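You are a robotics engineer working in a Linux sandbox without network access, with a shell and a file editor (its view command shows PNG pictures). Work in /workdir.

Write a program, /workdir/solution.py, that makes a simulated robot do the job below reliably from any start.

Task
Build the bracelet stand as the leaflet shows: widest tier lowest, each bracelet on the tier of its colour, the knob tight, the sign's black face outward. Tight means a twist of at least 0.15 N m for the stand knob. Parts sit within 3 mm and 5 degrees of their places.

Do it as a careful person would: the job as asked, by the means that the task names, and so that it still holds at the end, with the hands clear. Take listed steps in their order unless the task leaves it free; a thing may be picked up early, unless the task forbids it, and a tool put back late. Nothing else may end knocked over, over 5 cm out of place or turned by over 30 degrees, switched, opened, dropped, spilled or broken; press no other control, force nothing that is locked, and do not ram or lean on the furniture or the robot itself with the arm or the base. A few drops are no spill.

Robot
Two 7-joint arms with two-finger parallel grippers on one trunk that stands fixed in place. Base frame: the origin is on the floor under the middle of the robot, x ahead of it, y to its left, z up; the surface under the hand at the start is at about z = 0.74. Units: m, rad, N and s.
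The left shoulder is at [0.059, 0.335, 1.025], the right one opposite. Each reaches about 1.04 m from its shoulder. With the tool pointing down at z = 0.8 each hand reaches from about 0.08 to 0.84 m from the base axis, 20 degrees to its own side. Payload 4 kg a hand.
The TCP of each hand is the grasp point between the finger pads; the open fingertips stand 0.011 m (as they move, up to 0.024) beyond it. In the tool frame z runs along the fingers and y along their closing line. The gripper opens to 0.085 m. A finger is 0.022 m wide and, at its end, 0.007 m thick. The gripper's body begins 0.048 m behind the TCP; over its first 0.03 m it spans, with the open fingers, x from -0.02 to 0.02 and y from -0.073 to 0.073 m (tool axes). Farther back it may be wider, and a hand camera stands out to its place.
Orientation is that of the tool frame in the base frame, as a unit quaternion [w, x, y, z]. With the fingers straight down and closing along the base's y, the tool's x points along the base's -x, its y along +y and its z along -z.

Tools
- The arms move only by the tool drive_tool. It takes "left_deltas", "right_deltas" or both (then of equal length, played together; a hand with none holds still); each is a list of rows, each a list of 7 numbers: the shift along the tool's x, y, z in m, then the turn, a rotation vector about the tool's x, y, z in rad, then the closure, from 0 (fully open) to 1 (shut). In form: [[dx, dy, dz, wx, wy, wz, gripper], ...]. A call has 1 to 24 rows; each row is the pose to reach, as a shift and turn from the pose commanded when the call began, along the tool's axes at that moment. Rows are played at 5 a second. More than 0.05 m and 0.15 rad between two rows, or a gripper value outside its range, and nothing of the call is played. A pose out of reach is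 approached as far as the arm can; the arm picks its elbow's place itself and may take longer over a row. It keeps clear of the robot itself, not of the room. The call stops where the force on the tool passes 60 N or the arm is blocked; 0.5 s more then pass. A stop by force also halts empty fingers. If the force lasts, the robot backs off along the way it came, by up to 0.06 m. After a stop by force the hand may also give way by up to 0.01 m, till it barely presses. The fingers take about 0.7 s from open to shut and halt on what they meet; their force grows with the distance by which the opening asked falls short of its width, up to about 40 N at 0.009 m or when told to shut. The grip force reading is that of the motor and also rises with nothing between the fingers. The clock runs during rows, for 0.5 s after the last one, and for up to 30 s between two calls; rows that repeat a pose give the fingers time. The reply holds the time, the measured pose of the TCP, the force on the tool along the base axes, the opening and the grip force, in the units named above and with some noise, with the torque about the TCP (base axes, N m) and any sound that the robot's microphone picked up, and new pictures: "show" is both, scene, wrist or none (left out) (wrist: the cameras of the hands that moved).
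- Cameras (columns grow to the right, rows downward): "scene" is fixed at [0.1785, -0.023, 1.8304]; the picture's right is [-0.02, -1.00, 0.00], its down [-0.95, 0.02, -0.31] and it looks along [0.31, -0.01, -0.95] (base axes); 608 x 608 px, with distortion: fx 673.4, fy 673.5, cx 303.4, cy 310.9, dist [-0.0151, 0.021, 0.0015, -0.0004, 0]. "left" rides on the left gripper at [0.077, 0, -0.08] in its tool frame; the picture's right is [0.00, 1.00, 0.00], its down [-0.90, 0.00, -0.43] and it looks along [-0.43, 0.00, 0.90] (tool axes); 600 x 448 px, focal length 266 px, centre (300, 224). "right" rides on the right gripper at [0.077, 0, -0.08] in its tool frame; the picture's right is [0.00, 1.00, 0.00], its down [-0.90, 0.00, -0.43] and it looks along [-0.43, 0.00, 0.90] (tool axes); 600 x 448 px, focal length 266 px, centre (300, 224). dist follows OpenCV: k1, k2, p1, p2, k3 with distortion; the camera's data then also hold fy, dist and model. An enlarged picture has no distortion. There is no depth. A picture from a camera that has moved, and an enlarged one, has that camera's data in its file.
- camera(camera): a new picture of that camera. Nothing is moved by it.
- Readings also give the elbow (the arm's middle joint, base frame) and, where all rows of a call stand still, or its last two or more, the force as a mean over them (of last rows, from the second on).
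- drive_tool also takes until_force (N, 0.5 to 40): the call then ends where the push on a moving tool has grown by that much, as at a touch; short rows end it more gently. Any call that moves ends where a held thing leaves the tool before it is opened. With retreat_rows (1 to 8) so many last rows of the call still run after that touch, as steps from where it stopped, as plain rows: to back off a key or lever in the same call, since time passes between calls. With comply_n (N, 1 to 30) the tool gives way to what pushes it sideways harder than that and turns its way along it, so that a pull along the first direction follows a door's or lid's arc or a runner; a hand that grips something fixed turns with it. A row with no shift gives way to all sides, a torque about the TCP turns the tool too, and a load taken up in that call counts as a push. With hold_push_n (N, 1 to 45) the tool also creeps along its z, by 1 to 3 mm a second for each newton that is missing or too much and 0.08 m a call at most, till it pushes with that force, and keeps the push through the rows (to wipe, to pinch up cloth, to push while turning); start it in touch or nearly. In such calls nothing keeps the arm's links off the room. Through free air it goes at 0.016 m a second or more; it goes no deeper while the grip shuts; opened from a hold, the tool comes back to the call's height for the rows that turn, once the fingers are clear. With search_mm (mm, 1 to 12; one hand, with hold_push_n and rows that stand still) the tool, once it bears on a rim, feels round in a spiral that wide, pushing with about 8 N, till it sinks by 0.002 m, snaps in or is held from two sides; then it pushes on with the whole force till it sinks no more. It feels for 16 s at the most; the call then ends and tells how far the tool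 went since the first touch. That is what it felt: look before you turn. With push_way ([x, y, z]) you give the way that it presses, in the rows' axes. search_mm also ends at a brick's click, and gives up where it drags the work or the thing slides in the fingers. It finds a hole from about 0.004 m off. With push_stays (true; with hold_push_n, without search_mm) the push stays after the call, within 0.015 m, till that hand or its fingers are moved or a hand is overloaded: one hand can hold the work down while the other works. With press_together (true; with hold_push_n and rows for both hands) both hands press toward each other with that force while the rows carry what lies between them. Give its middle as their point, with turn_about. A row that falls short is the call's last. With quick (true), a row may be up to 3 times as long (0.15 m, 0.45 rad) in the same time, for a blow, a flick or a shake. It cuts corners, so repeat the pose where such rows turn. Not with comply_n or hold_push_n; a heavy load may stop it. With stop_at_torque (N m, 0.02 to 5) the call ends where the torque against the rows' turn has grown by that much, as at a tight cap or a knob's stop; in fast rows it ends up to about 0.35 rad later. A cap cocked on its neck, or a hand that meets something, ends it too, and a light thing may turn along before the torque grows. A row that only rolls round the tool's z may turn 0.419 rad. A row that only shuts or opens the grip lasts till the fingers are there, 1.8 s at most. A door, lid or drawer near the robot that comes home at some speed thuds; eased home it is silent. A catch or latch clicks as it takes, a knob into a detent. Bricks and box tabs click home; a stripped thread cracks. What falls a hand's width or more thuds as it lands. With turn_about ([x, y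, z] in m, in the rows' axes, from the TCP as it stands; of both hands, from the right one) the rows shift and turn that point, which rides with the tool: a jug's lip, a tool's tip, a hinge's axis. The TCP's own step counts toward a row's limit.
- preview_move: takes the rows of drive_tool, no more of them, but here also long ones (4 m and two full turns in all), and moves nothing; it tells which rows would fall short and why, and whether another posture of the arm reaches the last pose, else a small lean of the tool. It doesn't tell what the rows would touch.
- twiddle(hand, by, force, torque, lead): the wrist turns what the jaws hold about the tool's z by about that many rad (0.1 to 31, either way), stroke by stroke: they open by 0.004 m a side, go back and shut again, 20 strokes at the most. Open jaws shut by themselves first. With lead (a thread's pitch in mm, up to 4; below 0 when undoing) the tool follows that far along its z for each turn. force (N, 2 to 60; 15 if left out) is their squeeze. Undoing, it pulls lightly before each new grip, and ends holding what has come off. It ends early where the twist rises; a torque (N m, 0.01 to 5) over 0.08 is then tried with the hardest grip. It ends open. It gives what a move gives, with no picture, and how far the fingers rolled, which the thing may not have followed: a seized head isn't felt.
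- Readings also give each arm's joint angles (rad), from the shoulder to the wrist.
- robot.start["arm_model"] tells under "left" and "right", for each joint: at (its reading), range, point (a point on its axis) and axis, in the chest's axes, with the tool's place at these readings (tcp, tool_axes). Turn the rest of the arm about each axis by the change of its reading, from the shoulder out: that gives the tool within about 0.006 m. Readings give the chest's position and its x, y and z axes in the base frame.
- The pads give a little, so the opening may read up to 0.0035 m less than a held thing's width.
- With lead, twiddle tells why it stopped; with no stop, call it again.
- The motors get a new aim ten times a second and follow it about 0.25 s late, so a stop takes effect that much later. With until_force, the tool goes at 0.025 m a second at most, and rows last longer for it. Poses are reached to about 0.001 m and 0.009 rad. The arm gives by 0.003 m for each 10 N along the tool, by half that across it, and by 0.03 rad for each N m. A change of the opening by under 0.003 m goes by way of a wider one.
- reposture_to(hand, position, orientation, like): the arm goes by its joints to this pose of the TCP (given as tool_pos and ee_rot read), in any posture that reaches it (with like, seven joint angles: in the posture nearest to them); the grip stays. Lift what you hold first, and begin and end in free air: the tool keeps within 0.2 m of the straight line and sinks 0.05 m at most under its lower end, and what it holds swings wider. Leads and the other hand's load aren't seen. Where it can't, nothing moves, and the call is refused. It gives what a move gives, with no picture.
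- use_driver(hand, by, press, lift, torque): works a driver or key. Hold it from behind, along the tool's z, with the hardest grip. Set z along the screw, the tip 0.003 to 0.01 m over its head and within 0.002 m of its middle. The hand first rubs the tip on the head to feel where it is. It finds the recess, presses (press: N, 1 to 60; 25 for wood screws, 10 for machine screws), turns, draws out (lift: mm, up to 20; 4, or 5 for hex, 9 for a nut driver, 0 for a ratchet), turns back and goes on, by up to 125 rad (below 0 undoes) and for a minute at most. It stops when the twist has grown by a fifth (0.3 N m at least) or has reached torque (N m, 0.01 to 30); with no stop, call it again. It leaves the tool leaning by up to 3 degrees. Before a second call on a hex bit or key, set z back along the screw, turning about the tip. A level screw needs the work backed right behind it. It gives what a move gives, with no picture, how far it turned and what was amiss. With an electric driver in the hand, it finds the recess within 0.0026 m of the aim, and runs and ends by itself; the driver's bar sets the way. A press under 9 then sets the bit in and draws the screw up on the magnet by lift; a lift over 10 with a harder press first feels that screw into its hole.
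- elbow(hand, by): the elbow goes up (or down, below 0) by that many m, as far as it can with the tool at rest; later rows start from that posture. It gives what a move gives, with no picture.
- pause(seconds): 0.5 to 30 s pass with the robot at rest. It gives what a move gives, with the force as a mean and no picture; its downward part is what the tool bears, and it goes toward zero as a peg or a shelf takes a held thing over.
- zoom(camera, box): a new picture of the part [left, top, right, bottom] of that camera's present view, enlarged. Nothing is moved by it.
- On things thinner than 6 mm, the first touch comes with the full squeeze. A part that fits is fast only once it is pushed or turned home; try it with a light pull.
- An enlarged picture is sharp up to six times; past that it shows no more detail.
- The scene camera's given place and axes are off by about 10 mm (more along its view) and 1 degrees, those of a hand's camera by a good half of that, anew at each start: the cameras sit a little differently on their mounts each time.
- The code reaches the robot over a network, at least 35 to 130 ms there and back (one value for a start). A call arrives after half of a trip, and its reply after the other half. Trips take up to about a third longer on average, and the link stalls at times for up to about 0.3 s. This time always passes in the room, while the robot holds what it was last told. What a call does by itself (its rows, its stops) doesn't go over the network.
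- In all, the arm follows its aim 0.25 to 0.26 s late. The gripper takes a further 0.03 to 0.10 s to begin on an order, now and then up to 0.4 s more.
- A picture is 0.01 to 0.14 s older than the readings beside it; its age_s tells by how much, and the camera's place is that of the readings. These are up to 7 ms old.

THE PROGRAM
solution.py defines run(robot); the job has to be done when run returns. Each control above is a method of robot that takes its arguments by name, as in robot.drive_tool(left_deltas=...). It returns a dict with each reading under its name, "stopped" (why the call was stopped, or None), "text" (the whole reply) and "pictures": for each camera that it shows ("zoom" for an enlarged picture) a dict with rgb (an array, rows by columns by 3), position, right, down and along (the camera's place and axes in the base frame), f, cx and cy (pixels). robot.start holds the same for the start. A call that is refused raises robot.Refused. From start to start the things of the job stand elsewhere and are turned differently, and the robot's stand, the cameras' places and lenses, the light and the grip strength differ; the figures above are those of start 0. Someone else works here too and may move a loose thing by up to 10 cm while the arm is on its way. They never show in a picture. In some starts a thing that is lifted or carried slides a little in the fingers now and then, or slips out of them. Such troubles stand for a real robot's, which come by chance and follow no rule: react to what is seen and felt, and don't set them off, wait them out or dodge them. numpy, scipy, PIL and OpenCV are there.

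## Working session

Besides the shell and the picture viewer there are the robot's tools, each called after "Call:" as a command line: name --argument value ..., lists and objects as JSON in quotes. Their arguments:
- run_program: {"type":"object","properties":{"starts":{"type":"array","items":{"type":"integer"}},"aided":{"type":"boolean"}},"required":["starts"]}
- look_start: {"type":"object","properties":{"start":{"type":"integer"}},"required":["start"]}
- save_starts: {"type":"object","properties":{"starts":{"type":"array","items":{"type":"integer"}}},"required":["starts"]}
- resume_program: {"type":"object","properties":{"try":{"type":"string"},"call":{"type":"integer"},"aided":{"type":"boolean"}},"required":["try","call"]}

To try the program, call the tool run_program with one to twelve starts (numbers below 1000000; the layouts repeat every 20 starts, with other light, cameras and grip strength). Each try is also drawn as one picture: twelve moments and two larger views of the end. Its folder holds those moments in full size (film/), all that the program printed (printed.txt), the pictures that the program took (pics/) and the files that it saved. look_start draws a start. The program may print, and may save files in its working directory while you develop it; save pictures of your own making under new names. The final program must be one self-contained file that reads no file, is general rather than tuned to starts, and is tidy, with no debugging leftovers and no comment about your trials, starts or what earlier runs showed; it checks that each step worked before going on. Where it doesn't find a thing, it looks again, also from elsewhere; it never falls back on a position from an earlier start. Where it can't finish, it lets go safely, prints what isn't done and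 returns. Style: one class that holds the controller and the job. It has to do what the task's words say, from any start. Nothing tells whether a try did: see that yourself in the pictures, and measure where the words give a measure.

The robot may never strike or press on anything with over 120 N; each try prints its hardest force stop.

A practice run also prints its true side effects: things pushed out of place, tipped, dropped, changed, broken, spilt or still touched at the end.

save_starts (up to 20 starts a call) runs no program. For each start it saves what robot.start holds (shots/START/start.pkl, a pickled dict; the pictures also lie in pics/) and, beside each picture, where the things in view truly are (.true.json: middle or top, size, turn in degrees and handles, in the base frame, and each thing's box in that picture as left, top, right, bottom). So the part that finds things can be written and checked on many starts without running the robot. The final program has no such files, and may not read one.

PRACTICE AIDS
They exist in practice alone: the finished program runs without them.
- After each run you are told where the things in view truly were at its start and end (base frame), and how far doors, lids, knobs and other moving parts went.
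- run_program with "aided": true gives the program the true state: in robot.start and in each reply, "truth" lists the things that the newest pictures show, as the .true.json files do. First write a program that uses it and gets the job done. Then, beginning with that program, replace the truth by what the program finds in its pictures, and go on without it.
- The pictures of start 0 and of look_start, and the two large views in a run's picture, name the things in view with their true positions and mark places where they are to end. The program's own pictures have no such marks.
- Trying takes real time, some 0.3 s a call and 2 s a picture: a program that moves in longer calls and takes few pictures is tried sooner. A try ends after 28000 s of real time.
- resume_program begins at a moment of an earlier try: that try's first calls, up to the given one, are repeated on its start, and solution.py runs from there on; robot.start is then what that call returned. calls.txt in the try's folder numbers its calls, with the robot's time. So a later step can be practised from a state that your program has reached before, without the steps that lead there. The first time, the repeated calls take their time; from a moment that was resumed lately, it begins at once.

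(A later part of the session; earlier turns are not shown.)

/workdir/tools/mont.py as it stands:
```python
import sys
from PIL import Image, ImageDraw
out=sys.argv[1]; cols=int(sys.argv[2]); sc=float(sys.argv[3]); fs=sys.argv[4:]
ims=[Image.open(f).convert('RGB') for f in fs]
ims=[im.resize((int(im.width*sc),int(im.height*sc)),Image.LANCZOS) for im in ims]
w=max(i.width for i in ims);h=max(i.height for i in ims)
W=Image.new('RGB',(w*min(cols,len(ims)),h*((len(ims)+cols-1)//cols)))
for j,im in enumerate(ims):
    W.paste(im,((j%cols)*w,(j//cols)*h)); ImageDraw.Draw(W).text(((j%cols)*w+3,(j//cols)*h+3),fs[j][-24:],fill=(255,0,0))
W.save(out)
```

```bash
cd /workdir && cat src/40_vision.py
```

```text
# ---------------------------------------------------------------- pictures

def picture_frame(picture):
    """The camera's pose as the picture gives it."""
    axes = np.array([picture["right"], picture["down"], picture["along"]]).T
    return pose(picture["position"], Rotation.from_matrix(axes).as_matrix())


def make_view(picture, camera, covers=()):
    """covers: (solids, pose) of the things known to stand in this view."""
    return Record(rgb=np.asarray(picture["rgb"], np.float32) + 1, camera=camera, covers=list(covers), channels={},
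                  focal=np.array([picture["f"], picture.get("fy", picture["f"])]),
                  centre=np.array([picture["cx"], picture["cy"]]) - 0.5, dist=picture.get("dist"))


def changed(record, **fields):
    return Record(**{**vars(record), **fields})


def project(view, points):
    """Pixel columns and rows; points behind the camera land far outside the picture."""
    local = (points - view.camera[:3, 3]) @ view.camera[:3, :3]
    flat = np.clip(local[..., :2] / np.maximum(local[..., 2:], 1e-4), -3, 3)
    if view.dist is not None:
        k1, k2, p1, p2, k3 = view.dist
        x, y = flat[..., 0], flat[..., 1]
        r2 = np.minimum(x * x + y * y, 1)
        gain = 1 + r2 * (k1 + r2 * (k2 + r2 * k3))
        flat = np.stack([x * gain + 2 * p1 * x * y + p2 * (r2 + 2 * x * x),
                         y * gain + 2 * p2 * x * y + p1 * (r2 + 2 * y * y)], -1)
    return flat * view.focal + view.centre


def sample(image, pixels):
    return cv2.remap(image, np.float32(pixels), None, cv2.INTER_LINEAR, borderMode=cv2.BORDER_REPLICATE)


def in_picture(view, pixels, border=2):
    return ((pixels > border) & (pixels < np.array(view.rgb.shape[1::-1]) - 1 - border)).all(-1)


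def pixels_per_metre(view, point):
    return view.focal[0] / max((point - view.camera[:3, 3]) @ view.camera[:3, 2], 0.03)


def table_colour(view, table_z):
    """The median of the greyish pixels on the work area, or of the whole picture if that is out of sight."""
    spots = np.mgrid[0.25:0.75:0.005, -0.42:0.4:0.005, table_z:table_z + 1].reshape(3, -1).T
    pixels = project(view, spots)
    column, row = pixels[in_picture(view, pixels)].astype(int).T
    colours = view.rgb[row, column]
    colours = colours[(colours.min(1) > 0.72 * colours.max(1)) & (colours.max(1) > 0.5 * np.median(view.rgb))]
    return np.median(colours if len(colours) > 200 else view.rgb.reshape(-1, 3), 0)


def covered_pixels(view, covers):
    """Marks the pixels that show these things."""
    mask = np.zeros(view.rgb.shape[:2], np.uint8)
    for solids, frame in covers:
        for solid in solids:
            hollow = solid.radii and solid.radii[0] > 0
            size = max(solid.high - solid.low)
            pixels = project(view, place(frame, skin(solid, size / 14))).astype(np.int32)
            if hollow:
                for pixel in pixels.tolist():
                    cv2.circle(mask, pixel, int(size / 20 * pixels_per_metre(view, frame[:3, 3])), 1, -1)
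            else:
                cv2.fillConvexPoly(mask, cv2.convexHull(pixels), 1)
    return mask


def texture(logs, scale):
    """Fine contrast in the direction that has least, so that lone edges don't count; scale is in pixels a millimetre."""
    fine = cv2.GaussianBlur(logs, (0, 0), max(0.3 * scale, 0.6))
    across, down = (cv2.Sobel(fine, -1, *order) * max(scale, 2) / 8 for order in ((1, 0), (0, 1)))
    a, b, c = (cv2.GaussianBlur(product, (0, 0), max(0.8 * scale, 1.1))
               for product in (across * across, across * down, down * down))
    return np.sqrt(np.maximum((a + c) / 2 - np.hypot((a - c) / 2, b), 0))


# ---------------------------------------------------------------- finding a part

CELL = 2 * MM


def top_view(view, centre, reach, table_z):
    """The picture laid on the level plane through centre: what its cells look like, and which are in sight."""
    steps = np.arange(-round(reach / CELL), round(reach / CELL) + 1) * CELL
    points = centre + np.stack([*np.meshgrid(steps, steps, indexing="ij"), np.zeros((len(steps),) * 2)], -1)
    pixels = project(view, points)
    scale = pixels_per_metre(view, centre)
    rgb = view.rgb / np.float32(table_colour(view, table_z))
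    rough = texture(np.log(rgb.mean(-1) + 0.08), scale * MM)
    colours, rough = (sample(cv2.GaussianBlur(image, (0, 0), 0.35 * CELL * scale), pixels) for image in (rgb, rough))
    top = Record(view=view, points=points, pixels=pixels, seen=np.float32(in_picture(view, pixels)))
    hide(top, view.covers)
    top.maps = material_maps(colours, rough, top.seen > 0)
    return top


def hide(top, covers):
    top.seen *= sample(covered_pixels(top.view, covers), top.pixels) == 0


def material_maps(rgb, rough, seen):
    """For each material, how much each cell looks like it (0 to 1)."""
    hue, saturation, value = cv2.split(cv2.cvtColor(rgb, cv2.COLOR_RGB2HSV))
    grey = ramp(saturation, 0.2, 0.12)
    plain = np.where(seen & (saturation < 0.14) & (value > 0.45), value, 1.0)
    lit = value / (cv2.medianBlur(np.uint8(np.clip(plain, 0, 2) * 127), 71) / np.float32(127))

    def tint(middle, width, least):
        off = 180 - np.abs(np.abs(hue - middle) - 180)
        return ramp(off, width + 6, width) * ramp(saturation, least - 0.08, least + 0.04)

    dark = ramp(lit, 0.9, 0.76) * ramp(lit, 0.12, 0.2) * ramp(saturation, 0.62, 0.52)
    maps = {"purple": tint(258, 22, 0.25), "teal": tint(189, 14, 0.3), "yellow": tint(50, 9, 0.46),
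            "pink": tint(326, 20, 0.22), "white": grey * ramp(lit, 1.04, 1.14), "brass": tint(43, 12, 0.48),
            "wood": tint(38, 16, 0.15) * ramp(saturation, 0.56, 0.46) * ramp(lit, 0.55, 0.7),
            "walnut": dark * np.maximum(tint(15, 20, 0.1), 0.6 * ramp(saturation, 0.3, 0.2)),
            "black": ramp(lit, 0.6, 0.45), "paper": grey * ramp(value, 1.08, 1.2),
            "clutter": np.maximum(ramp(saturation, 0.4, 0.5), ramp(value, 0.4, 0.3)),
            "slot": ramp(value / cv2.blur(value, (11, 11)), 0.9, 0.72)}
    maps.update({f"{colour} cord": maps[colour] for colour in TIER_COLOURS})
    maps["white cord"] = grey * ramp(rough, 0.02, 0.06) * ramp(lit, 0.45, 0.6)
    return {name: np.float32(values) for name, values in maps.items()}


def stencil(top, dots, frame):
    """The cells that each material of a part covers in a top view, and a band of cells round them."""
    eye, level = top.view.camera[:3, 3], top.points[0, 0, 2]
    points = place(frame, dots.points)
    flat = eye[:2] + (points[:, :2] - eye[:2]) * (eye[2] - level) / (eye[2] - points[:, 2:]) - frame[:2, 3]
    half = int(np.abs(flat).max() / CELL) + 6
    order = np.argsort(points[:, 2])
    row, column = (np.round(flat[order] / CELL).astype(int) + half).T
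    image = np.full((2 * half + 1,) * 2, -1)
    image[row, column] = dots.labels[order]
    regions = {name: image == i for i, name in enumerate(dots.materials) if name and (image == i).sum() > 25}
    body = np.uint8(image >= 0)
    return regions, cv2.dilate(body, np.ones((9, 9))) > cv2.dilate(body, np.ones((3, 3)))


def match_shape(top, dots, frames, reach, nearness=0.0):
    """The best match of a shape slid by up to reach from any of these poses: (score from 0 to 1, pose)."""
    distance = np.linalg.norm(top.points[..., :2] - frames[0][:2, 3], axis=-1)
    rows, columns = np.nonzero(distance <= reach)
    best = (0.0, frames[0])
    if not len(rows):
        return best
    first, last = np.array([rows.min(), columns.min()]), np.array([rows.max(), columns.max()]) + 1
    window = np.s_[first[0]:last[0], first[1]:last[1]]

    def total(image, kernel):
        end = last + len(kernel) - 1
        padded = np.pad(image * top.seen, len(kernel) // 2)[first[0]:end[0], first[1]:end[1]]
        return cv2.matchTemplate(padded, np.float32(kernel), cv2.TM_CCORR)

    for frame in frames:
        regions, around = stencil(top, dots, frame)
        main, *others = sorted(regions, key=lambda name: -regions[name].sum())
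        body = regions[main] / regions[main].sum()
        score = total(top.maps[main], body - around / around.sum()) / np.maximum(total(np.float32(1), body), 0.6)
        for name in others:
            score *= 0.3 + 0.7 * ramp(total(top.maps[name], regions[name] / regions[name].sum()), 0, 0.6)
        score *= (distance[window] <= reach) / (1 + nearness * distance[window])
        cell = np.unravel_index(np.argmax(score), score.shape)
        if score[cell] > best[0]:
            best = (float(score[cell]), pose(np.r_[top.points[window][cell][:2], frame[2, 3]], frame[:3, :3]))
    return best


def turned(frame, degrees):
    return [frame @ upright((0, 0, 0), angle * DEG) for angle in degrees]


def find(top, part, expected, reach, nearness=0.0):
    """Where a part stands within reach of the expected pose: (score, pose). A round one keeps its turn."""
    coarse, fine = {"base": (range(0, 360, 30), range(-186, 180, 6)), "holder": (range(0, 180, 30), range(0, 360, 6)),
                    "leaflet": ((-12, 0, 12), range(-10, 11, 2))}.get(part.kind, ((0,), (0,)))
    rough = match_shape(top, part.dots, turned(expected, coarse), reach, nearness)[1]
    return match_shape(top, part.dots, turned(rough, fine), 0.06 if len(fine) > 1 else 0.025)


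# ---------------------------------------------------------------- measuring a part

def channels(view, point):
    """The channels in which edges are sought, for things as far away as point."""
    scale = round(pixels_per_metre(view, point) * MM * 2) / 2
    if scale not in view.channels:
        logs = np.log(view.rgb + 12)
        rough = ramp(texture(logs.mean(-1), scale), 0.02, 0.08)
        view.channels[scale] = np.dstack([cv2.GaussianBlur(logs, (0, 0), 0.7), np.float32(rough)])
    return view.channels[scale]


def visible(view, solids, points, frame, outline=False, grown=-0.45 * MM):
    """Which points of a part can be seen; outline points also need the part not to lie behind them."""
    ray = place(inverse(frame), view.camera[:3, 3]) - points
    length = np.linalg.norm(ray, axis=1, keepdims=True)

    def along(steps):
        return points[:, None] + (ray / length)[:, None] * steps[..., None]

    steps = np.geomspace(0.7 * MM, 0.09, 45)[None]
    clear = ~inside(solids, along(steps), grown).any(1) & ~(outline & inside(solids, along(-steps), grown).any(1))
    far = place(frame, along(length * np.linspace(0.015, 0.9, 80)))
    for cover, cover_frame in view.covers:
        clear &= ~inside(cover, place(inverse(cover_frame), far), 1.5 * MM).any(1)
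    return clear & in_picture(view, project(view, place(frame, points)), 4)


def match_edges(view, part, frame, shown, reach):
    """Pairs the shown edge points with the strongest fitting edge within reach of each."""
    edges, scale = part.edges, pixels_per_metre(view, frame[:3, 3])
    span = max(round(reach * scale), 2)
    offsets = np.arange(-span - 0.5, span + 0.6, 0.5)
    pixels = project(view, place(frame, edges.points))
    tangent = project(view, place(frame, edges.points + edges.tangents * 0.1 * MM)) - pixels
    normal = tangent[:, ::-1] * [-1, 1] / np.maximum(np.linalg.norm(tangent, axis=1, keepdims=True), 1e-9)
    spots = pixels[:, None] + normal[:, None] * offsets[None, :, None]
    image, stride = channels(view, frame[:3, 3]), max(scale * MM, 1) if part.kind == "bracelet" else 1
    step = sample(image, spots + stride * normal[:, None]) - sample(image, spots - stride * normal[:, None])
    contrast = np.where(edges.contrast.any(1)[:, None], np.einsum("nkc,nc->nk", step, edges.contrast),
                        np.linalg.norm(step[..., :3], axis=-1))
    inner = contrast[:, 1:-1]
    peaks = inner * (inner >= contrast[:, :-2]) * (inner >= contrast[:, 2:])
    best = np.argmax(np.minimum(peaks, 0.4) * (1 - 0.5 * np.abs(offsets[1:-1]) / span), 1)
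    rows = np.arange(len(best))
    before, peak, after = (contrast[rows, best + k] for k in range(3))
    offset = offsets[best + 1] + 0.25 * np.clip((before - after) / np.minimum(before - 2 * peak + after, -1e-6), -2, 2)
    used = shown & (peaks[rows, best] > (0.2 if part.kind == "bracelet" else 0.04))
    return Record(points=edges.points[used], pixels=(pixels + normal * offset[:, None])[used], normal=normal[used],
                  weight=(edges.weight * ramp(peak, 0.02, 0.12))[used], scale=scale)


def fit(view, part, start, freedom, reach, pivot=None):
    """The pose at which a part's edges best meet the picture's: (pose, share of edges met).

    freedom: how far it may be from start, along and about the axes of pivot (or its own).
    reach: how far the first search for edges goes.
    """
    tolerance = (1.8 if part.kind == "bracelet" else 0.35) * MM
    pivot = start if pivot is None else pivot
    local, freedom, step = inverse(pivot) @ start, np.maximum(freedom, 1e-6), np.zeros(6)

    def errors(trial):
        pixels = project(view, place(nudged(pivot, trial) @ local, match.points))
        return ((pixels - match.pixels) * match.normal).sum(1) / match.scale

    for span in np.geomspace(reach, 2 * tolerance, 4):
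        frame = nudged(pivot, step) @ local
        shown = visible(view, part.solids, part.edges.points, frame, part.edges.outline)
        match = match_edges(view, part, frame, shown, span)
        if len(match.points) < 15:
            return start, 0.0
        spread = max(span / 2, tolerance)
        for _ in range(6):
            off = errors(step)
            slope = np.array([errors(step + d) - off for d in np.eye(6) * 1e-6]).T * 1e6
            weight = match.weight / (1 + (off / spread) ** 2) ** 2 / (4 * spread) ** 2
            step -= np.linalg.solve((slope.T * weight) @ slope + np.diag(freedom ** -2.0),
                                    slope.T @ (weight * off) + step / freedom ** 2)
    met = np.abs(errors(step)) < tolerance + 0.5 / match.scale
    possible = max(part.edges.weight[shown].sum(), 0.15 * part.edges.weight.sum())
    return nudged(pivot, step) @ local, match.weight[met].sum() / possible


def label_turn(view, tier, frame):
    """How far a tier is turned from frame, by the four labels on its rim; None if none shows."""
    radius, angles = tier.solids[0].radii[1] + 0.5 * MM, np.arange(0, 360, 0.25) * DEG
    outward = np.c_[np.cos(angles), np.sin(angles), 0 * angles]
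    rim = outward * radius + UP * np.linspace(2, 7, 11)[:, None, None] * MM
    strip = sample(np.log(view.rgb.mean(-1)), project(view, place(frame, rim)))
    ray = place(inverse(frame), view.camera[:3, 3]) - rim[0]
    facing = ramp((ray * outward).sum(1) / np.linalg.norm(ray, axis=1), 0.1, 0.35)
    facing *= visible(view, [], rim[0], frame)
    letter = int(5 * MM / radius / angles[1]) | 1
    ink = uniform_filter1d(grey_closing(strip, (1, letter), mode="wrap") - strip, 2, axis=0).max(0)
    ink = grey_closing(ink, letter, mode="wrap")
    strongest = (ink * facing).max()
    evidence = (facing * (ramp(ink / max(strongest, 1e-6), 0.2, 0.5) - 0.5)).reshape(4, -1).sum(0)
    scores = uniform_filter1d(evidence, int(LABEL_WIDTH / radius / angles[1]) | 1, mode="wrap")
    if strongest < 0.15 or scores.max() < 0.12:
        return None
    return wrapped(angles[np.argmax(scores)], np.pi / 2)


def knot_turn(view, bracelet, frame):
    """How far a bracelet is turned from frame, by its knot; None if that doesn't show."""
    loop, knot = bracelet.solids
    angles = np.arange(0, 360, 2) * DEG
    radii, heights = np.mgrid[loop.high[0] + 3 * MM:knot.high[0]:2 * MM, 5 * MM:15 * MM:4 * MM].reshape(2, -1, 1)
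    points = np.stack([radii * np.cos(angles), radii * np.sin(angles), heights + 0 * angles], -1)
    shown = visible(view, [loop], points.reshape(-1, 3), frame, True, 1.5 * MM).reshape(-1, len(angles))
    rough = sample(channels(view, frame[:3, 3]), project(view, place(frame, points)))[..., 3]
    scores = gaussian_filter1d((rough * shown).sum(0) / np.maximum(shown.sum(0), 2), 3, mode="wrap")
    return angles[np.argmax(scores)] if scores.max() > 0.3 else None


def adjust_camera(sightings, spots, loose, spread):
    """The correction of a camera's pose, and the spots, that best explain where its pictures show them.

    sightings: (view, index of a spot, its pixel). loose: how far the spots may be off along the table
    and how far the table's height. spread: how far the camera may be off (m, rad). Also gives each error in pixels.
    """
    def unpack(values):
        return values[:6], spots + np.c_[values[7:].reshape(-1, 2), np.full(len(spots), values[6])]

    def errors(values):
        step, moved = unpack(values)
        return np.array([project(changed(view, camera=nudged(view.camera, step)), moved[index]) - pixel
                         for view, index, pixel in sightings])

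    sizes = np.r_[np.repeat(spread, 3), loose[1], np.full(2 * len(spots), loose[0])]
    values = least_squares(lambda trial: np.r_[errors(trial).ravel() / 0.25, trial / sizes], 0 * sizes,
                           x_scale=sizes, loss="soft_l1").x
    return (*unpack(values), np.linalg.norm(errors(values), axis=1))
```

```bash
cd /workdir && cat src/50_plan.py; cat tools/dev.py; cat /tmp/t2.py; cat tools/explib.py
```

```text
# ---------------------------------------------------------------- reach and clearance

SIDE = {"left": 1, "right": -1}
UPPER_ARM, FOREARM, WRIST_TO_TCP = 0.4208, 0.3144, 0.3095
ELBOW_SWIVEL = 20 * DEG
REST_JOINTS = [-1.4, 0.3, -1.1, 1.6, 0.3, 1.4, 1.9]
TRUNK_CLOUD = np.mgrid[-0.1:0.15:0.003, -0.45:0.45:0.003, 0.9:1].reshape(3, -1).T
MAP_CELL, MAP_CORNER, MAP_SHAPE = 3 * MM, np.array([-0.2, -1.0]), (480, 660)
ROW_SHIFT, ROW_TURN, ROWS_A_CALL = 0.044, 0.12, 18


def unit(vectors):
    return vectors / np.maximum(np.linalg.norm(vectors, axis=-1, keepdims=True), 1e-9)


def dot(first, second):
    return (first * second).sum(-1)


def shoulder_of(hand):
    return np.array([0.06, 0.335 * SIDE[hand], 1.025])


def rest_pose(hand):
    return pose((0.33, 0.55 * SIDE[hand], 1.1), attitude(SIDE[hand] * np.pi / 2))


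def posture(hand, tools):
    """The elbow-up postures for these tool poses; strain is 0 at ease and 1 at a joint's limit."""
    shoulder, along = shoulder_of(hand), tools[..., :3, 2]
    wrist = tools[..., :3, 3] - WRIST_TO_TCP * along
    stretch = np.linalg.norm(wrist - shoulder, axis=-1)
    ray = unit(wrist - shoulder)
    leftward = unit(np.cross(UP, ray))
    out = np.cos(ELBOW_SWIVEL) * np.cross(ray, leftward) + np.sin(ELBOW_SWIVEL) * SIDE[hand] * leftward
    foot = (UPPER_ARM ** 2 - FOREARM ** 2 + stretch ** 2) / (2 * stretch)
    elbow = shoulder + ray * foot[..., None] + out * np.sqrt(np.maximum(UPPER_ARM ** 2 - foot ** 2, 0))[..., None]
    forearm = unit(wrist - elbow)
    hinge = unit(np.cross(forearm, along))
    twist = np.arccos(np.clip(dot(hinge, np.cross(out, ray)), -1, 1))
    bend = np.arccos(np.clip(dot(forearm, along), -1, 1))
    roll = np.arctan2(dot(hinge, tools[..., :3, 0]), -dot(hinge, tools[..., :3, 1]))
    limits = ((stretch, 0.66, 0.722), (stretch, 0.36, 0.27), (twist, 1.3, 2.1), (bend, 1.7, 1.98), (bend, 0.55, 0.2),
              (np.abs(roll), 2.1, 2.8))
    strain = np.max([(value - easy) / (limit - easy) for value, easy, limit in limits], 0).clip(0)
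    return Record(effort=2 * strain ** 2 + 20 * (strain > 1), roll=roll, elbow=elbow, wrist=wrist)


def map_cells(points):
    cells = np.clip(((points[..., :2] - MAP_CORNER) / MAP_CELL).astype(int), 0, np.array(MAP_SHAPE) - 1)
    return cells[..., 0], cells[..., 1]


def height_map(points):
    heights = np.zeros(MAP_SHAPE, np.float32)
    points = points[np.argsort(points[:, 2])]
    heights[map_cells(points)] = points[:, 2]
    return heights


def widened(heights, margin):
    size = 2 * round(margin / MAP_CELL) + 1
    return cv2.dilate(heights, cv2.getStructuringElement(cv2.MORPH_ELLIPSE, (size, size))) + min(margin, 0.015)


def rise_needed(heights, hand, body, tool):
    """How far the tool has to rise for the hand's body and the forearm to be over the heights."""
    arm = posture(hand, tool)
    points = np.vstack([place(tool, body), np.linspace(arm.wrist, arm.elbow, 30) - 0.07 * UP])
    return (heights[map_cells(points)] - points[:, 2]).max()


def crowding(heights, body):
    """A function that gives the cost of a tool pose: the nearer to things, the more."""
    maps = [(widened(heights, margin * MM), cost) for margin, cost in ((21, 0), (12, 0.5), (6, 2), (3, 5))]
    return lambda hand, tool: next((cost for wide, cost in maps if rise_needed(wide, hand, body, tool) <= 0), 30)


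def cheapest(costs, more_cost):
    """The index with the least cost, where the slow more_cost(*index) is added only as far as needed."""
    best = (np.inf, None)
    for flat in np.argsort(costs, axis=None)[:400]:
        index = np.unravel_index(flat, costs.shape)
        if costs[index] >= best[0]:
            break
        best = min(best, (costs[index] + more_cost(*index), index), key=lambda pair: pair[0])
    return best[1]


def swing(hand, start, goal, angle, ease):
    """Poses from start to goal round the shoulder, yawing by angle; ease under 1 changes the reach early."""
    centre = shoulder_of(hand) * [1, 1, 0]
    (x0, y0, z0), (x1, y1, z1) = start[:3, 3] - centre, goal[:3, 3] - centre
    tilt = turn_vector(start[:3, :3].T @ turn(-UP * angle) @ goal[:3, :3])
    count = int(max(apart(start, goal) / 0.035, np.hypot(angle, np.linalg.norm(tilt)) / 0.11)) + 2
    path = []
    for share in np.linspace(0, 1, count):
        eased = share ** ease if ease >= 1 else 1 - (1 - share) ** (1 / ease)
        radius = np.interp(eased, (0, 1), (np.hypot(x0, y0), np.hypot(x1, y1)))
        bearing = np.interp(share, (0, 1), (np.arctan2(y0, x0), np.arctan2(y1, x1)))
        position = centre + [radius * np.cos(bearing), radius * np.sin(bearing), z0 + (z1 - z0) * share]
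        path.append(pose(position, turn(UP * angle * share) @ start[:3, :3] @ turn(tilt * share)))


def route(hand, start, goal, body, heights):
    """The easiest way from start to goal that keeps the body over the heights."""
    short = wrapped(tool_yaw(goal) - tool_yaw(start))
    options = []
    for angle in (short, short - np.copysign(2 * np.pi, short)):
        for ease in (1, 0.4, 2.5):
            path = swing(hand, start, goal, angle, ease)
            needed = path[:, 2, 3] + [max(rise_needed(heights, hand, body, tool), 0) for tool in path]
            rows = np.arange(len(path))
            path[:, 2, 3] = (needed - 0.035 * np.maximum(np.abs(rows - rows[:, None]) - 1, 0)).max(1)
            cost = posture(hand, path).effort.max() + 0.02 * len(path) + 3 * (path[:, 2, 3].max() - 1) + 0.1 * (ease != 1)
            options.append((cost, list(path)))
            if posture(hand, path).effort.max() < 1:
                break
    path = min(options, key=lambda option: option[0])[1]
    # A pose is repeated where the way bends, since the arm follows late and would cut the corner.
    if apart(start, path[0]) > 0.005:
        path.insert(0, path[0])
    return path + [path[-1]] * int(apart(goal, path[-1]) > 0.005) + [goal]


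def in_rows(poses):
    """The poses after the first, with as many between them as the limits of a row ask for."""
    rows = []
    for first, second in zip(poses, poses[1:]):
        step = difference(first, second)
        count = int(max(np.linalg.norm(step[:3]) / ROW_SHIFT, np.linalg.norm(step[3:]) / ROW_TURN)) + 1
        rows += [nudged(first, step * (i + 1) / count) for i in range(count)]
    return rows


def grasp_at(point, rotation, width):
    """The tool pose whose pads hold this point near their tips."""
    return pose(point - rotation[:, 2] * (fingertip(width) - 7 * MM), rotation)


def grasps_of(part):
    """The tool poses that hold a part, in its own frame, and what each costs."""
    options = []
    if part.kind == "sign":
        for side in (-1, 1):
            for lean in (45, 50, 55, 60, 65):
                grasp = grasp_at(np.array([0, 20 * side, 36]) * MM, attitude(side * np.pi / 2, -lean * DEG), part.width)
                options.append((grasp, 0.01 * lean))
    else:
        for yaw in np.arange(0, 360, 10) * DEG:
            off_knot = abs(np.sin(yaw)) if part.kind == "bracelet" else 0
            for tilt in np.array((0,) if part.kind == "knob" else (0, -12, 12, -24, 24)) * DEG:
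                height = part.floor + 7 * MM * np.cos(tilt) + 9 * MM * abs(np.sin(tilt))
                if off_knot < 0.8:
                    options.append((grasp_at(UP * height, attitude(yaw, tilt), part.width), 6 * tilt ** 2 + 0.5 * off_knot))
    return tuple(np.array(column) for column in zip(*options))


def aimed(spot, yaw, tilt, distance):
    """The tool pose whose camera looks straight at a spot from this distance."""
    rotation = attitude(yaw, tilt)
    return pose(spot - rotation @ (CAMERA_PLACE + distance * CAMERA_AXIS), rotation)


def vantage(part, tools, rise):
    """From where a hand that holds a part for these placing poses sees the stand past it."""
    result = np.array(tools)
    across, along = result[..., :3, 0], result[..., :3, 2]
    if part.kind == "sign":
        result[..., 2, 3] += part.entry + rise
    else:
        back = (part.entry + rise + CAMERA_PLACE[0] * across[..., 2:]) / along[..., 2:]
        result[..., :3, 3] += back * along - CAMERA_PLACE[0] * across
    return result


import pickle,json,time,glob
exec(''.join(open(f).read() for f in sorted(glob.glob('/workdir/src/[1-7]*.py'))))
TN=lambda p:{'base':'stand base','knob':'stand knob','sign':'size sign','sign holder':'size sign','leaflet':'bracelet stand leaflet'}.get(p.name,p.name.replace(' bracelet',' sample bracelet'))
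def truepose(p,t):
    y=np.radians(t['yaw']); c=np.array([*t['centre'][:2],t['foot_top_z'][0]])
    if p.kind in('base','sign','holder','leaflet'): y+=np.pi/2
    T=upright(c,y)
    if p.kind=='base': T=T@pose((0.019,0,0))
    if p.kind=='bracelet': T=T@pose((-0.0043,0,0.002))
    if p.kind=='leaflet': T=T@pose((-0.0965,0,0))
    if p.kind=='holder': T=T@pose((0,0,-0.004))
    return T
def overlay(view,items,scale=1,white=200):
    im=np.clip(view.rgb*(white if view.rgb.max()<10 else 1),0,255).astype(np.uint8)
    im=cv2.resize(im,None,fx=scale,fy=scale,interpolation=cv2.INTER_CUBIC)
    for part,frame,col in items:
        v=visible(view,part.solids,part.edges.points,frame,part.edges.outline)
        for p in project(view,place(frame,part.edges.points[v])):
            cv2.circle(im,tuple(int(x) for x in np.round((p+0.5)*scale-0.5)),0 if scale<2 else 1,col,-1)
    return im
def save(name,im): cv2.imwrite(name,im[...,::-1])
def sheet(name,ims,cols):
    h=max(i.shape[0] for i in ims); w=max(i.shape[1] for i in ims); rows=-(-len(ims)//cols)
    S=np.zeros((rows*h,cols*w,3),np.uint8)
    for k,i in enumerate(ims): S[k//cols*h:k//cols*h+i.shape[0],k%cols*w:k%cols*w+i.shape[1]]=i
    save(name,S)
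def label(im,s): cv2.putText(im,s,(3,14),0,0.5,(255,0,0),1); return im
exec(open('/workdir/tools/dev.py').read())
t0=time.time()
parts=[make_leaflet(),make_base(),make_holder()]+[make_tier(i) for i in range(5)]+[make_disc()]+[make_bracelet(i) for i in range(5)]+[make_knob()]
print(time.time()-t0,[len(p.cloud) for p in parts],len(hand_cloud(0.08)))
ims=[]
for i in range(20):
    s=pickle.load(open(f'shots/{i}/start.pkl','rb')); p=s['pictures']['scene']; T={t['name']:t for t in json.load(open(f'shots/{i}/pics/000_scene.true.json'))['things']}
    v=make_view(p,picture_frame(p)); o=[]; t0=time.time(); items=[]
    top=top_view(v,np.array([0.55,-0.03,0.752]),0.66,0.74)
    for q in parts:
        c,r,n=pose([0.5,-0.03,0.74]),0.55,0.5
        if q.kind=='leaflet': c,r=pose([0.72,0,0.74]),0.3
        if q.kind=='knob': c,n=B,5
        sc,P=find(top,q,c,r,n)
        if q.kind=='base': B=P
        if sc>0.2: hide(top,[(q.solids,P)]+([(sign_solids(4),P)] if q.kind=='holder' else [])); items.append((q,P,(255,0,0)))
        if TN(q) in T:
            tp=truepose(q,T[TN(q)]); e=apart(tp,P)*1e3; o.append('%2d%s'%(sc*100,' ' if e<50 else '!')+('%d'%np.degrees(wrapped(yaw_of(tp)-yaw_of(P))) if q.kind in('base','holder','leaflet') else ''))
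        else: o.append('%2d-'%(sc*100))
    print(i,' '.join('%5s'%x for x in o),round(time.time()-t0,1),flush=True)
    ims.append(label(cv2.resize(overlay(v,items),None,fx=0.65,fy=0.65,interpolation=cv2.INTER_AREA),str(i)))
sheet('/tmp/a.png',ims,5)
import numpy as np, cv2, pickle
from scipy.spatial.transform import Rotation as Rot
def Rz(a): return Rot.from_rotvec([0,0,a]).as_matrix()
def Ry(a): return Rot.from_rotvec([0,a,0]).as_matrix()
def Rx(a): return Rot.from_rotvec([a,0,0]).as_matrix()
DOWN=np.diag([-1.,1,-1])
def att(yaw,tilt=0,roll=0): return Rz(np.radians(yaw))@Rx(np.radians(roll))@Ry(-np.radians(tilt))@DOWN
class X:
    def __init__(s,robot):
        s.r=robot; s.st=dict(robot.start); s.g={'left':0.,'right':0.}; s.log=[]; s.n=0; s.truth={}
        s.take(robot.start,'start')
    def take(s,r,tag=''):
        for k,v in r.items():
            if k!='pictures': s.st[k]=v
        for t in (r.get('truth') or []) if isinstance(r.get('truth'),list) else (r.get('truth') or {}).get('things',[]): s.truth[t['name']]=t
        s.log.append(dict(tag=tag,st={k:v for k,v in s.st.items() if k not in('arm_model',)},pics=r.get('pictures',{})))
        return r
    def pose(s,h):
        q=s.st[h+'_ee_rot']; return np.array(s.st[h+'_tool_pos']),Rot.from_quat([q[1],q[2],q[3],q[0]]).as_matrix()
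    def move(s,h,p,R=None,g=None,step=0.04,turn=0.12,hold=1,**kw):
        if g is not None: s.g[h]=g
        while True:
            p0,R0=s.pose(h)
            if R is None: R=R0
            d=R0.T@(np.array(p)-p0); w=Rot.from_matrix(R0.T@R).as_rotvec()
            n=int(max(1,np.ceil(np.linalg.norm(d)/step),np.ceil(np.linalg.norm(w)/turn)))
            rows=[[*(d*i/n),*(w*i/n),s.g[h]] for i in range(1,n+1)]+[[*d,*w,s.g[h]]]*hold
            r=s.take(s.r.drive_tool(**{h+'_deltas':[[float(x) for x in q] for q in rows[:24]]},**kw),'move')
            if len(rows)<=24 or r['stopped']: break
        p1,R1=s.pose(h)
        print('move',h,np.round(p,4),'err mm',np.round((p1-p)*1e3,1),'deg',np.round(np.degrees(Rot.from_matrix(R1@R.T).as_rotvec()),2),'F',s.st[h+'_force'],'w',s.st[h+'_grip_width'],'q',s.st[h+'_joint angles'],'t',s.st['clock'],r['stopped'])
        return r
    def pic(s,c,tag=''):
        s.n+=1; return s.take(s.r.camera(camera=c),'pic '+c+' '+tag)['pictures'][c]
    def zoomat(s,c,pic,P,rad,tag=''):
        d=np.array(P)-pic['position']; z=d@pic['along']; u=pic['cx']+pic['f']*(d@pic['right'])/z; v=pic['cy']+pic['f']*(d@pic['down'])/z; r=pic['f']*rad/z
        H,W=pic['rgb'].shape[:2]
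        box=[max(0,u-r*W/H),max(0,v-r),min(W,u+r*W/H),min(H,v+r)]
        s.n+=1; return s.take(s.r.zoom(camera=c,box=[int(round(b)) for b in box]),'zoom '+c+' '+tag)['pictures']['zoom']
    def aim(s,h,P,R,dist):
        cam=np.array([0.077,0,-0.08]); al=np.array([-0.431,0,0.902])
        return s.move(h,np.array(P)-R@(cam+al*dist),R)
    def save(s): pickle.dump(s.log,open('log.pkl','wb'))
```

View /workdir/start0/pics/000_scene.png

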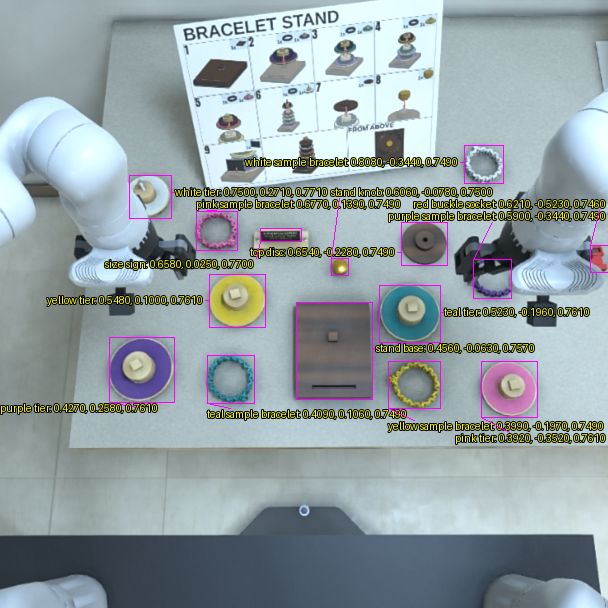

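```bash
cd /workdir && cat solution.py | head -100; ls runs runs/007_start0 runs/007_start0/pics | head -80; python3 -c "
import json
d=json.load(open('shots/0/pics/000_scene.true.json'))
print(d.keys())
for t in d['things']: print({k:v for k,v in t.items() if k not in ('box',)})
"
```

```text
import numpy as np, cv2, pickle
from scipy.spatial.transform import Rotation as Rot
def Rz(a): return Rot.from_rotvec([0,0,a]).as_matrix()
def Ry(a): return Rot.from_rotvec([0,a,0]).as_matrix()
def Rx(a): return Rot.from_rotvec([a,0,0]).as_matrix()
DOWN=np.diag([-1.,1,-1])
def att(yaw,tilt=0,roll=0): return Rz(np.radians(yaw))@Rx(np.radians(roll))@Ry(-np.radians(tilt))@DOWN
class X:
    def __init__(s,robot):
        s.r=robot; s.st=dict(robot.start); s.g={'left':0.,'right':0.}; s.log=[]; s.n=0; s.truth={}
        s.take(robot.start,'start')
    def take(s,r,tag=''):
        for k,v in r.items():
            if k!='pictures': s.st[k]=v
        for t in (r.get('truth') or []) if isinstance(r.get('truth'),list) else (r.get('truth') or {}).get('things',[]): s.truth[t['name']]=t
        s.log.append(dict(tag=tag,st={k:v for k,v in s.st.items() if k not in('arm_model',)},pics=r.get('pictures',{})))
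        return r
    def pose(s,h):
        q=s.st[h+'_ee_rot']; return np.array(s.st[h+'_tool_pos']),Rot.from_quat([q[1],q[2],q[3],q[0]]).as_matrix()
    def move(s,h,p,R=None,g=None,step=0.04,turn=0.12,hold=1,**kw):
        if g is not None: s.g[h]=g
        while True:
            p0,R0=s.pose(h)
            if R is None: R=R0
            d=R0.T@(np.array(p)-p0); w=Rot.from_matrix(R0.T@R).as_rotvec()
            n=int(max(1,np.ceil(np.linalg.norm(d)/step),np.ceil(np.linalg.norm(w)/turn)))
            rows=[[*(d*i/n),*(w*i/n),s.g[h]] for i in range(1,n+1)]+[[*d,*w,s.g[h]]]*hold
            r=s.take(s.r.drive_tool(**{h+'_deltas':[[float(x) for x in q] for q in rows[:24]]},**kw),'move')
            if len(rows)<=24 or r['stopped']: break
        p1,R1=s.pose(h)
        print('move',h,np.round(p,4),'err mm',np.round((p1-p)*1e3,1),'deg',np.round(np.degrees(Rot.from_matrix(R1@R.T).as_rotvec()),2),'F',s.st[h+'_force'],'w',s.st[h+'_grip_width'],'q',s.st[h+'_joint angles'],'t',s.st['clock'],r['stopped'])
        return r
    def pic(s,c,tag=''):
        s.n+=1; return s.take(s.r.camera(camera=c),'pic '+c+' '+tag)['pictures'][c]
    def zoomat(s,c,pic,P,rad,tag=''):
        d=np.array(P)-pic['position']; z=d@pic['along']; u=pic['cx']+pic['f']*(d@pic['right'])/z; v=pic['cy']+pic['f']*(d@pic['down'])/z; r=pic['f']*rad/z
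        H,W=pic['rgb'].shape[:2]
        box=[max(0,u-r*W/H),max(0,v-r),min(W,u+r*W/H),min(H,v+r)]
        s.n+=1; return s.take(s.r.zoom(camera=c,box=[int(round(b)) for b in box]),'zoom '+c+' '+tag)['pictures']['zoom']
    def aim(s,h,P,R,dist):
        cam=np.array([0.077,0,-0.08]); al=np.array([-0.431,0,0.902])
        return s.move(h,np.array(P)-R@(cam+al*dist),R)
    def save(s): pickle.dump(s.log,open('log.pkl','wb'))

def tip(o): return np.sqrt(0.0572 ** 2 - (o / 2 - 0.005) ** 2) - 0.0322
def settle(x,h,p,R):
    for i in range(5):
        p0,R0=x.pose(h); d=R0.T@(np.array(p)-p0); w=Rot.from_matrix(R0.T@R).as_rotvec()
        if np.linalg.norm(d)<0.0005 and np.linalg.norm(w)<0.005: break
        x.take(x.r.drive_tool(**{h+'_deltas':[[*map(float,d),*map(float,w),x.g[h]]]*2}))
    print('  settled',i,np.round((x.pose(h)[0]-p)*1e3,1))
def T(x,*names):
    x.pic('scene')
    for n in names: print('   truth',n,{k:v for k,v in x.truth[n].items() if k in('centre','yaw','tilt','foot_top_z')})
def grip(x,h,g):
    x.g[h]=g; r=x.take(x.r.drive_tool(**{h+'_deltas':[[0,0,0,0,0,0,g]]})); print('grip',g,r[h+'_grip_width'],r[h+'_gripper_force'],r[h+'_force'],r['clock'],r['stopped'])
def down(x,h,d,**kw):
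    n=int(np.ceil(abs(d)/0.004)); n=min(n,24)
    r=x.take(x.r.drive_tool(**{h+'_deltas':[[0,0,d*(i+1)/n,0,0,0,x.g[h]] for i in range(n)]},**kw)); print('down',d,kw,r[h+'_tool_pos'],r[h+'_force'],r[h+'_ft_torque'],r['clock'],r['stopped']); return r
def run(robot):
    x=X(robot)
    try:
        x.move('right',[0.33,-0.58,1.08],att(-90))
        for g in (0.2,0.4,0.6,0.8,1,0): grip(x,'left',g)
        h='left'; T(x,'purple tier','stand base')
        t=x.truth['purple tier']; yaw=t['yaw']%90; P=np.array([*t['centre'][:2],0.74+0.0122+tip(0.0486)])
        x.move(h,P+[0,0,0.06],att(yaw)); T(x,'purple tier')
        t=x.truth['purple tier']; yaw=t['yaw']%90; P=np.array([*t['centre'][:2],0.74+0.0122+tip(0.0486)])
        x.move(h,P+[0,0,0.06],att(yaw)); x.move(h,P,att(yaw)); settle(x,h,P,att(yaw))
        grip(x,h,1); T(x,'purple tier')
        x.move(h,P+[0,0,0.1]); T(x,'purple tier'); x.pic('left','held')
        B=np.array([0.475,-0.063,P[2]+0.024])
        x.move(h,B+[0,0,0.06],att(90)); T(x,'purple tier','stand base'); x.pic('left','over')
        for off,dy in (((0,0),0),((0.0015,0),0),((0.003,0),0),((0,0.002),0),((0,0),4),((0,0),8),((0,0),0)):
            print('--- off',off,dy)
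            Q=B+[*off,0.014]
            x.move(h,Q,att(90+dy)); settle(x,h,Q,att(90+dy))
            r=down(x,h,0.02,until_force=6); print('   dz',round((r[h+'_tool_pos'][2]-B[2])*1e3,1))
            T(x,'purple tier','stand base')
            if off!=(0,0) or dy or x.n<14: down(x,h,-0.015)
        print(r['text'])
        r=x.take(robot.drive_tool(left_deltas=[[0,0,0,0,0,0,1]]*4,hold_push_n=12)); print(r['text'])
        grip(x,h,0.2); down(x,h,-0.06); T(x,'purple tier','stand base'); x.pic('left','placed')
    finally: x.save()
runs:
002_start1
003_start0
004_start0
005_start0
006_start1
007_start0

runs/007_start0:
calls.txt
film
film.png
log.pkl
pics
printed.txt
solution.py

runs/007_start0/pics:
000_left.json
000_left.png
000_right.json
000_right.png
000_scene.json
000_scene.png
009_scene.json
009_scene.png
011_scene.json
011_scene.png
021_scene.json
021_scene.png
023_scene.json
023_scene.png
024_left.json
024_left.png
026_scene.json
026_scene.png
027_left.json
027_left.png
036_scene.json
036_scene.png
046_scene.json
046_scene.png
056_scene.json
056_scene.png
066_scene.json
066_scene.png
076_scene.json
076_scene.png
086_scene.json
086_scene.png
096_scene.json
096_scene.png
101_scene.json
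101_scene.png
102_left.json
102_left.png
dict_keys(['time_s', 'things'])
{'name': 'stand base', 'centre': [0.456, -0.063, 0.757], 'size': [0.124, 0.162, 0.034], 'yaw': -90.0, 'tilt': 0, 'foot_top_z': [0.74, 0.774]}
{'name': 'purple tier', 'centre': [0.427, 0.258, 0.761], 'size': [0.107, 0.107, 0.043], 'yaw': -149.0, 'tilt': 0, 'foot_top_z': [0.74, 0.783]}
{'name': 'purple sample bracelet', 'centre': [0.59, -0.344, 0.749], 'size': [0.093, 0.084, 0.022], 'yaw': 104.0, 'tilt': 0, 'foot_top_z': [0.738, 0.76]}
{'name': 'teal tier', 'centre': [0.523, -0.196, 0.761], 'size': [0.101, 0.101, 0.043], 'yaw': -87.0, 'tilt': 0, 'foot_top_z': [0.74, 0.783]}
{'name': 'teal sample bracelet', 'centre': [0.409, 0.106, 0.749], 'size': [0.089, 0.079, 0.022], 'yaw': -145.0, 'tilt': 0, 'foot_top_z': [0.738, 0.76]}
{'name': 'yellow tier', 'centre': [0.548, 0.1, 0.761], 'size': [0.095, 0.095, 0.043], 'yaw': -74.0, 'tilt': 0, 'foot_top_z': [0.74, 0.783]}
{'name': 'yellow sample bracelet', 'centre': [0.399, -0.197, 0.749], 'size': [0.087, 0.081, 0.021], 'yaw': 77.0, 'tilt': 0, 'foot_top_z': [0.738, 0.76]}
{'name': 'pink tier', 'centre': [0.392, -0.352, 0.761], 'size': [0.089, 0.089, 0.043], 'yaw': -80.0, 'tilt': 0, 'foot_top_z': [0.74, 0.783]}
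{'name': 'pink sample bracelet', 'centre': [0.677, 0.139, 0.749], 'size': [0.083, 0.077, 0.021], 'yaw': -132.0, 'tilt': 0, 'foot_top_z': [0.738, 0.76]}
{'name': 'white tier', 'centre': [0.75, 0.271, 0.771], 'size': [0.083, 0.083, 0.062], 'yaw': 135.0, 'tilt': 0, 'foot_top_z': [0.74, 0.802]}
{'name': 'white sample bracelet', 'centre': [0.808, -0.344, 0.749], 'size': [0.079, 0.072, 0.022], 'yaw': 17.0, 'tilt': 0, 'foot_top_z': [0.738, 0.76]}
{'name': 'top disc', 'centre': [0.654, -0.228, 0.749], 'size': [0.08, 0.078, 0.018], 'yaw': 97.0, 'tilt': 0, 'foot_top_z': [0.74, 0.758]}
{'name': 'size sign', 'centre': [0.658, 0.025, 0.77], 'size': [0.07, 0.005, 0.052], 'yaw': -90.0, 'tilt': 0, 'foot_top_z': [0.744, 0.796]}
{'name': 'stand knob', 'centre': [0.606, -0.078, 0.75], 'size': [0.028, 0.028, 0.021], 'yaw': 65.0, 'tilt': 0, 'foot_top_z': [0.74, 0.761]}
{'name': 'red buckle socket', 'centre': [0.621, -0.523, 0.746], 'size': [0.013, 0.034, 0.046], 'yaw': -175.0, 'tilt': 90, 'foot_top_z': [0.74, 0.753]}
```

```bash
cd /workdir && python3 tools/mont.py /tmp/m.png 3 0.8 runs/007_start0/pics/024_left.png runs/007_start0/pics/027_left.png runs/007_start0/pics/102_left.png && cat runs/007_start0/printed.txt | cut -c1-330 | tail -32; cat tools/views.py; head -30 runs/007_start0/calls.txt | cut -c1-200
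```

```text
right_joint angles: [-1.642, 0.325, -1.197, 1.581, 0.304, 1.445, 1.995]
right_elbow: [0.0448, -0.4571, 1.4247]
left joints allow a turn about the tool's z of: [2.967, -4.538]
chest position: [-0.0001, 0.0001, 1.0247]
chest axes: [[1.0, 0.0, 0.0], [0.0, 1.0, -0.0001], [0.0, 0.0001, 1.0]]
stopped in row 5 (left hand): the force on the tool changed by as much as was asked; the commanded pose now lies on the row's line, as far along as the tool got
clock: 87.4
left_tool_pos: [0.475, -0.0623, 0.798]
left_ee_rot: [0.001, -0.707, 0.707, 0.001]
left_force: [-2.7, 6.7, 12.3]
left_mean force: [-3.05, 6.19, 10.2]
left_ft_torque: [0.09, 0.13, 0.0]
left_grip_width: 0.0475
left_gripper_force: 39.6
left_joint angles: [0.592, 0.897, -0.314, 1.34, 0.304, 0.953, 0.599]
left_elbow: [0.3349, 0.1504, 1.2881]
right_tool_pos: [0.3283, -0.5794, 1.0783]
right_ee_rot: [-0.001, 0.707, 0.707, 0.001]
right_force: [0.2, 0.1, 0.5]
right_mean force: [-0.11, -0.14, 0.01]
right_ft_torque: [-0.02, 0.02, 0.01]
right_grip_width: 0.0854
right_gripper_force: 0.1
right_joint angles: [-1.642, 0.325, -1.197, 1.581, 0.304, 1.445, 1.995]
right_elbow: [0.042, -0.4575, 1.4273]
left joints allow a turn about the tool's z of: [2.967, -4.538]
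chest position: [-0.0003, 0.0003, 1.0247]
chest axes: [[1.0, 0.0, 0.0003], [0.0, 1.0, -0.0002], [-0.0003, 0.0002, 1.0]]
grip 0.2 0.0683 0.0 [0.4, -0.1, -0.3] 88.9 None
down -0.06 {} [0.4748, -0.0639, 0.8511] [-0.8, -0.1, 0.3] [0.0, -0.01, 0.02] 92.5 None
   truth purple tier {'centre': [0.475, -0.062, 0.785], 'yaw': -91.0, 'tilt': 0, 'foot_top_z': [0.764, 0.807]}
   truth stand base {'centre': [0.456, -0.062, 0.757], 'yaw': -90.0, 'tilt': 0, 'foot_top_z': [0.74, 0.774]}
exec(open('/workdir/tools/dev.py').read())
L=pickle.load(open('runs/005_start0/log.pkl','rb'))
T={t['name']:t for t in json.load(open('shots/0/pics/000_scene.true.json'))['things']}
P={'purple':make_tier(0),'teal':make_tier(1),'pink':make_tier(3),'white':make_tier(4),'teal br':make_bracelet(1),'white br':make_bracelet(4),'purple br':make_bracelet(0),'sign':make_sign(),'base':make_base(),'knob':make_knob(),'disc':make_disc()}
FIX={'left':pose(np.array((-0.7,0.41,-0.8))*MM,turn(np.array((0.016,0.07,0.122))*DEG)),'right':pose(np.array((-2.54,2.23,0.2))*MM,turn(np.array((-0.098,0.42,0.221))*DEG))}
OFF={'left':np.array([-0.8,0.8,0.1])*MM,'right':np.array([1.0,-0.1,0.1])*MM}
white={}; V=[]
for i,e in enumerate(L):
    w=e['tag'].split(' ',2)
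    if len(w)<3 or w[2] not in P: continue
    kind,h,n=w; pic=list(e['pics'].values())[0]
    if kind=='pic':
        base=picture_frame(pic); cam=base@FIX[h]
    else: cam=picture_frame(pic)@FIX[h]; assert np.abs(picture_frame(pic)-base).max()<1e-3
    V.append((i,kind,n,make_view(pic,shifted(cam,OFF[h])),P[n],truepose(P[n],T[TN(P[n])])))
1 3.6 s drive_tool
2 4.6 s drive_tool
3 5.6 s drive_tool
4 6.5 s drive_tool
5 7.5 s drive_tool
6 8.6 s drive_tool
7 10.0 s drive_tool
8 10.1 s camera
9 11.9 s drive_tool
10 11.9 s camera
11 12.9 s drive_tool
12 14.1 s drive_tool
13 15.0 s drive_tool
14 16.0 s drive_tool
15 17.0 s drive_tool
16 17.9 s drive_tool
17 18.9 s drive_tool
18 20.8 s drive_tool
19 20.8 s camera
20 22.2 s drive_tool
21 22.3 s camera
22 22.4 s camera
23 24.9 s drive_tool
24 25.0 s camera
25 25.1 s camera
26 26.3 s drive_tool
27 27.2 s drive_tool
28 28.2 s drive_tool
29 29.2 s drive_tool
30 30.1 s drive_tool
```

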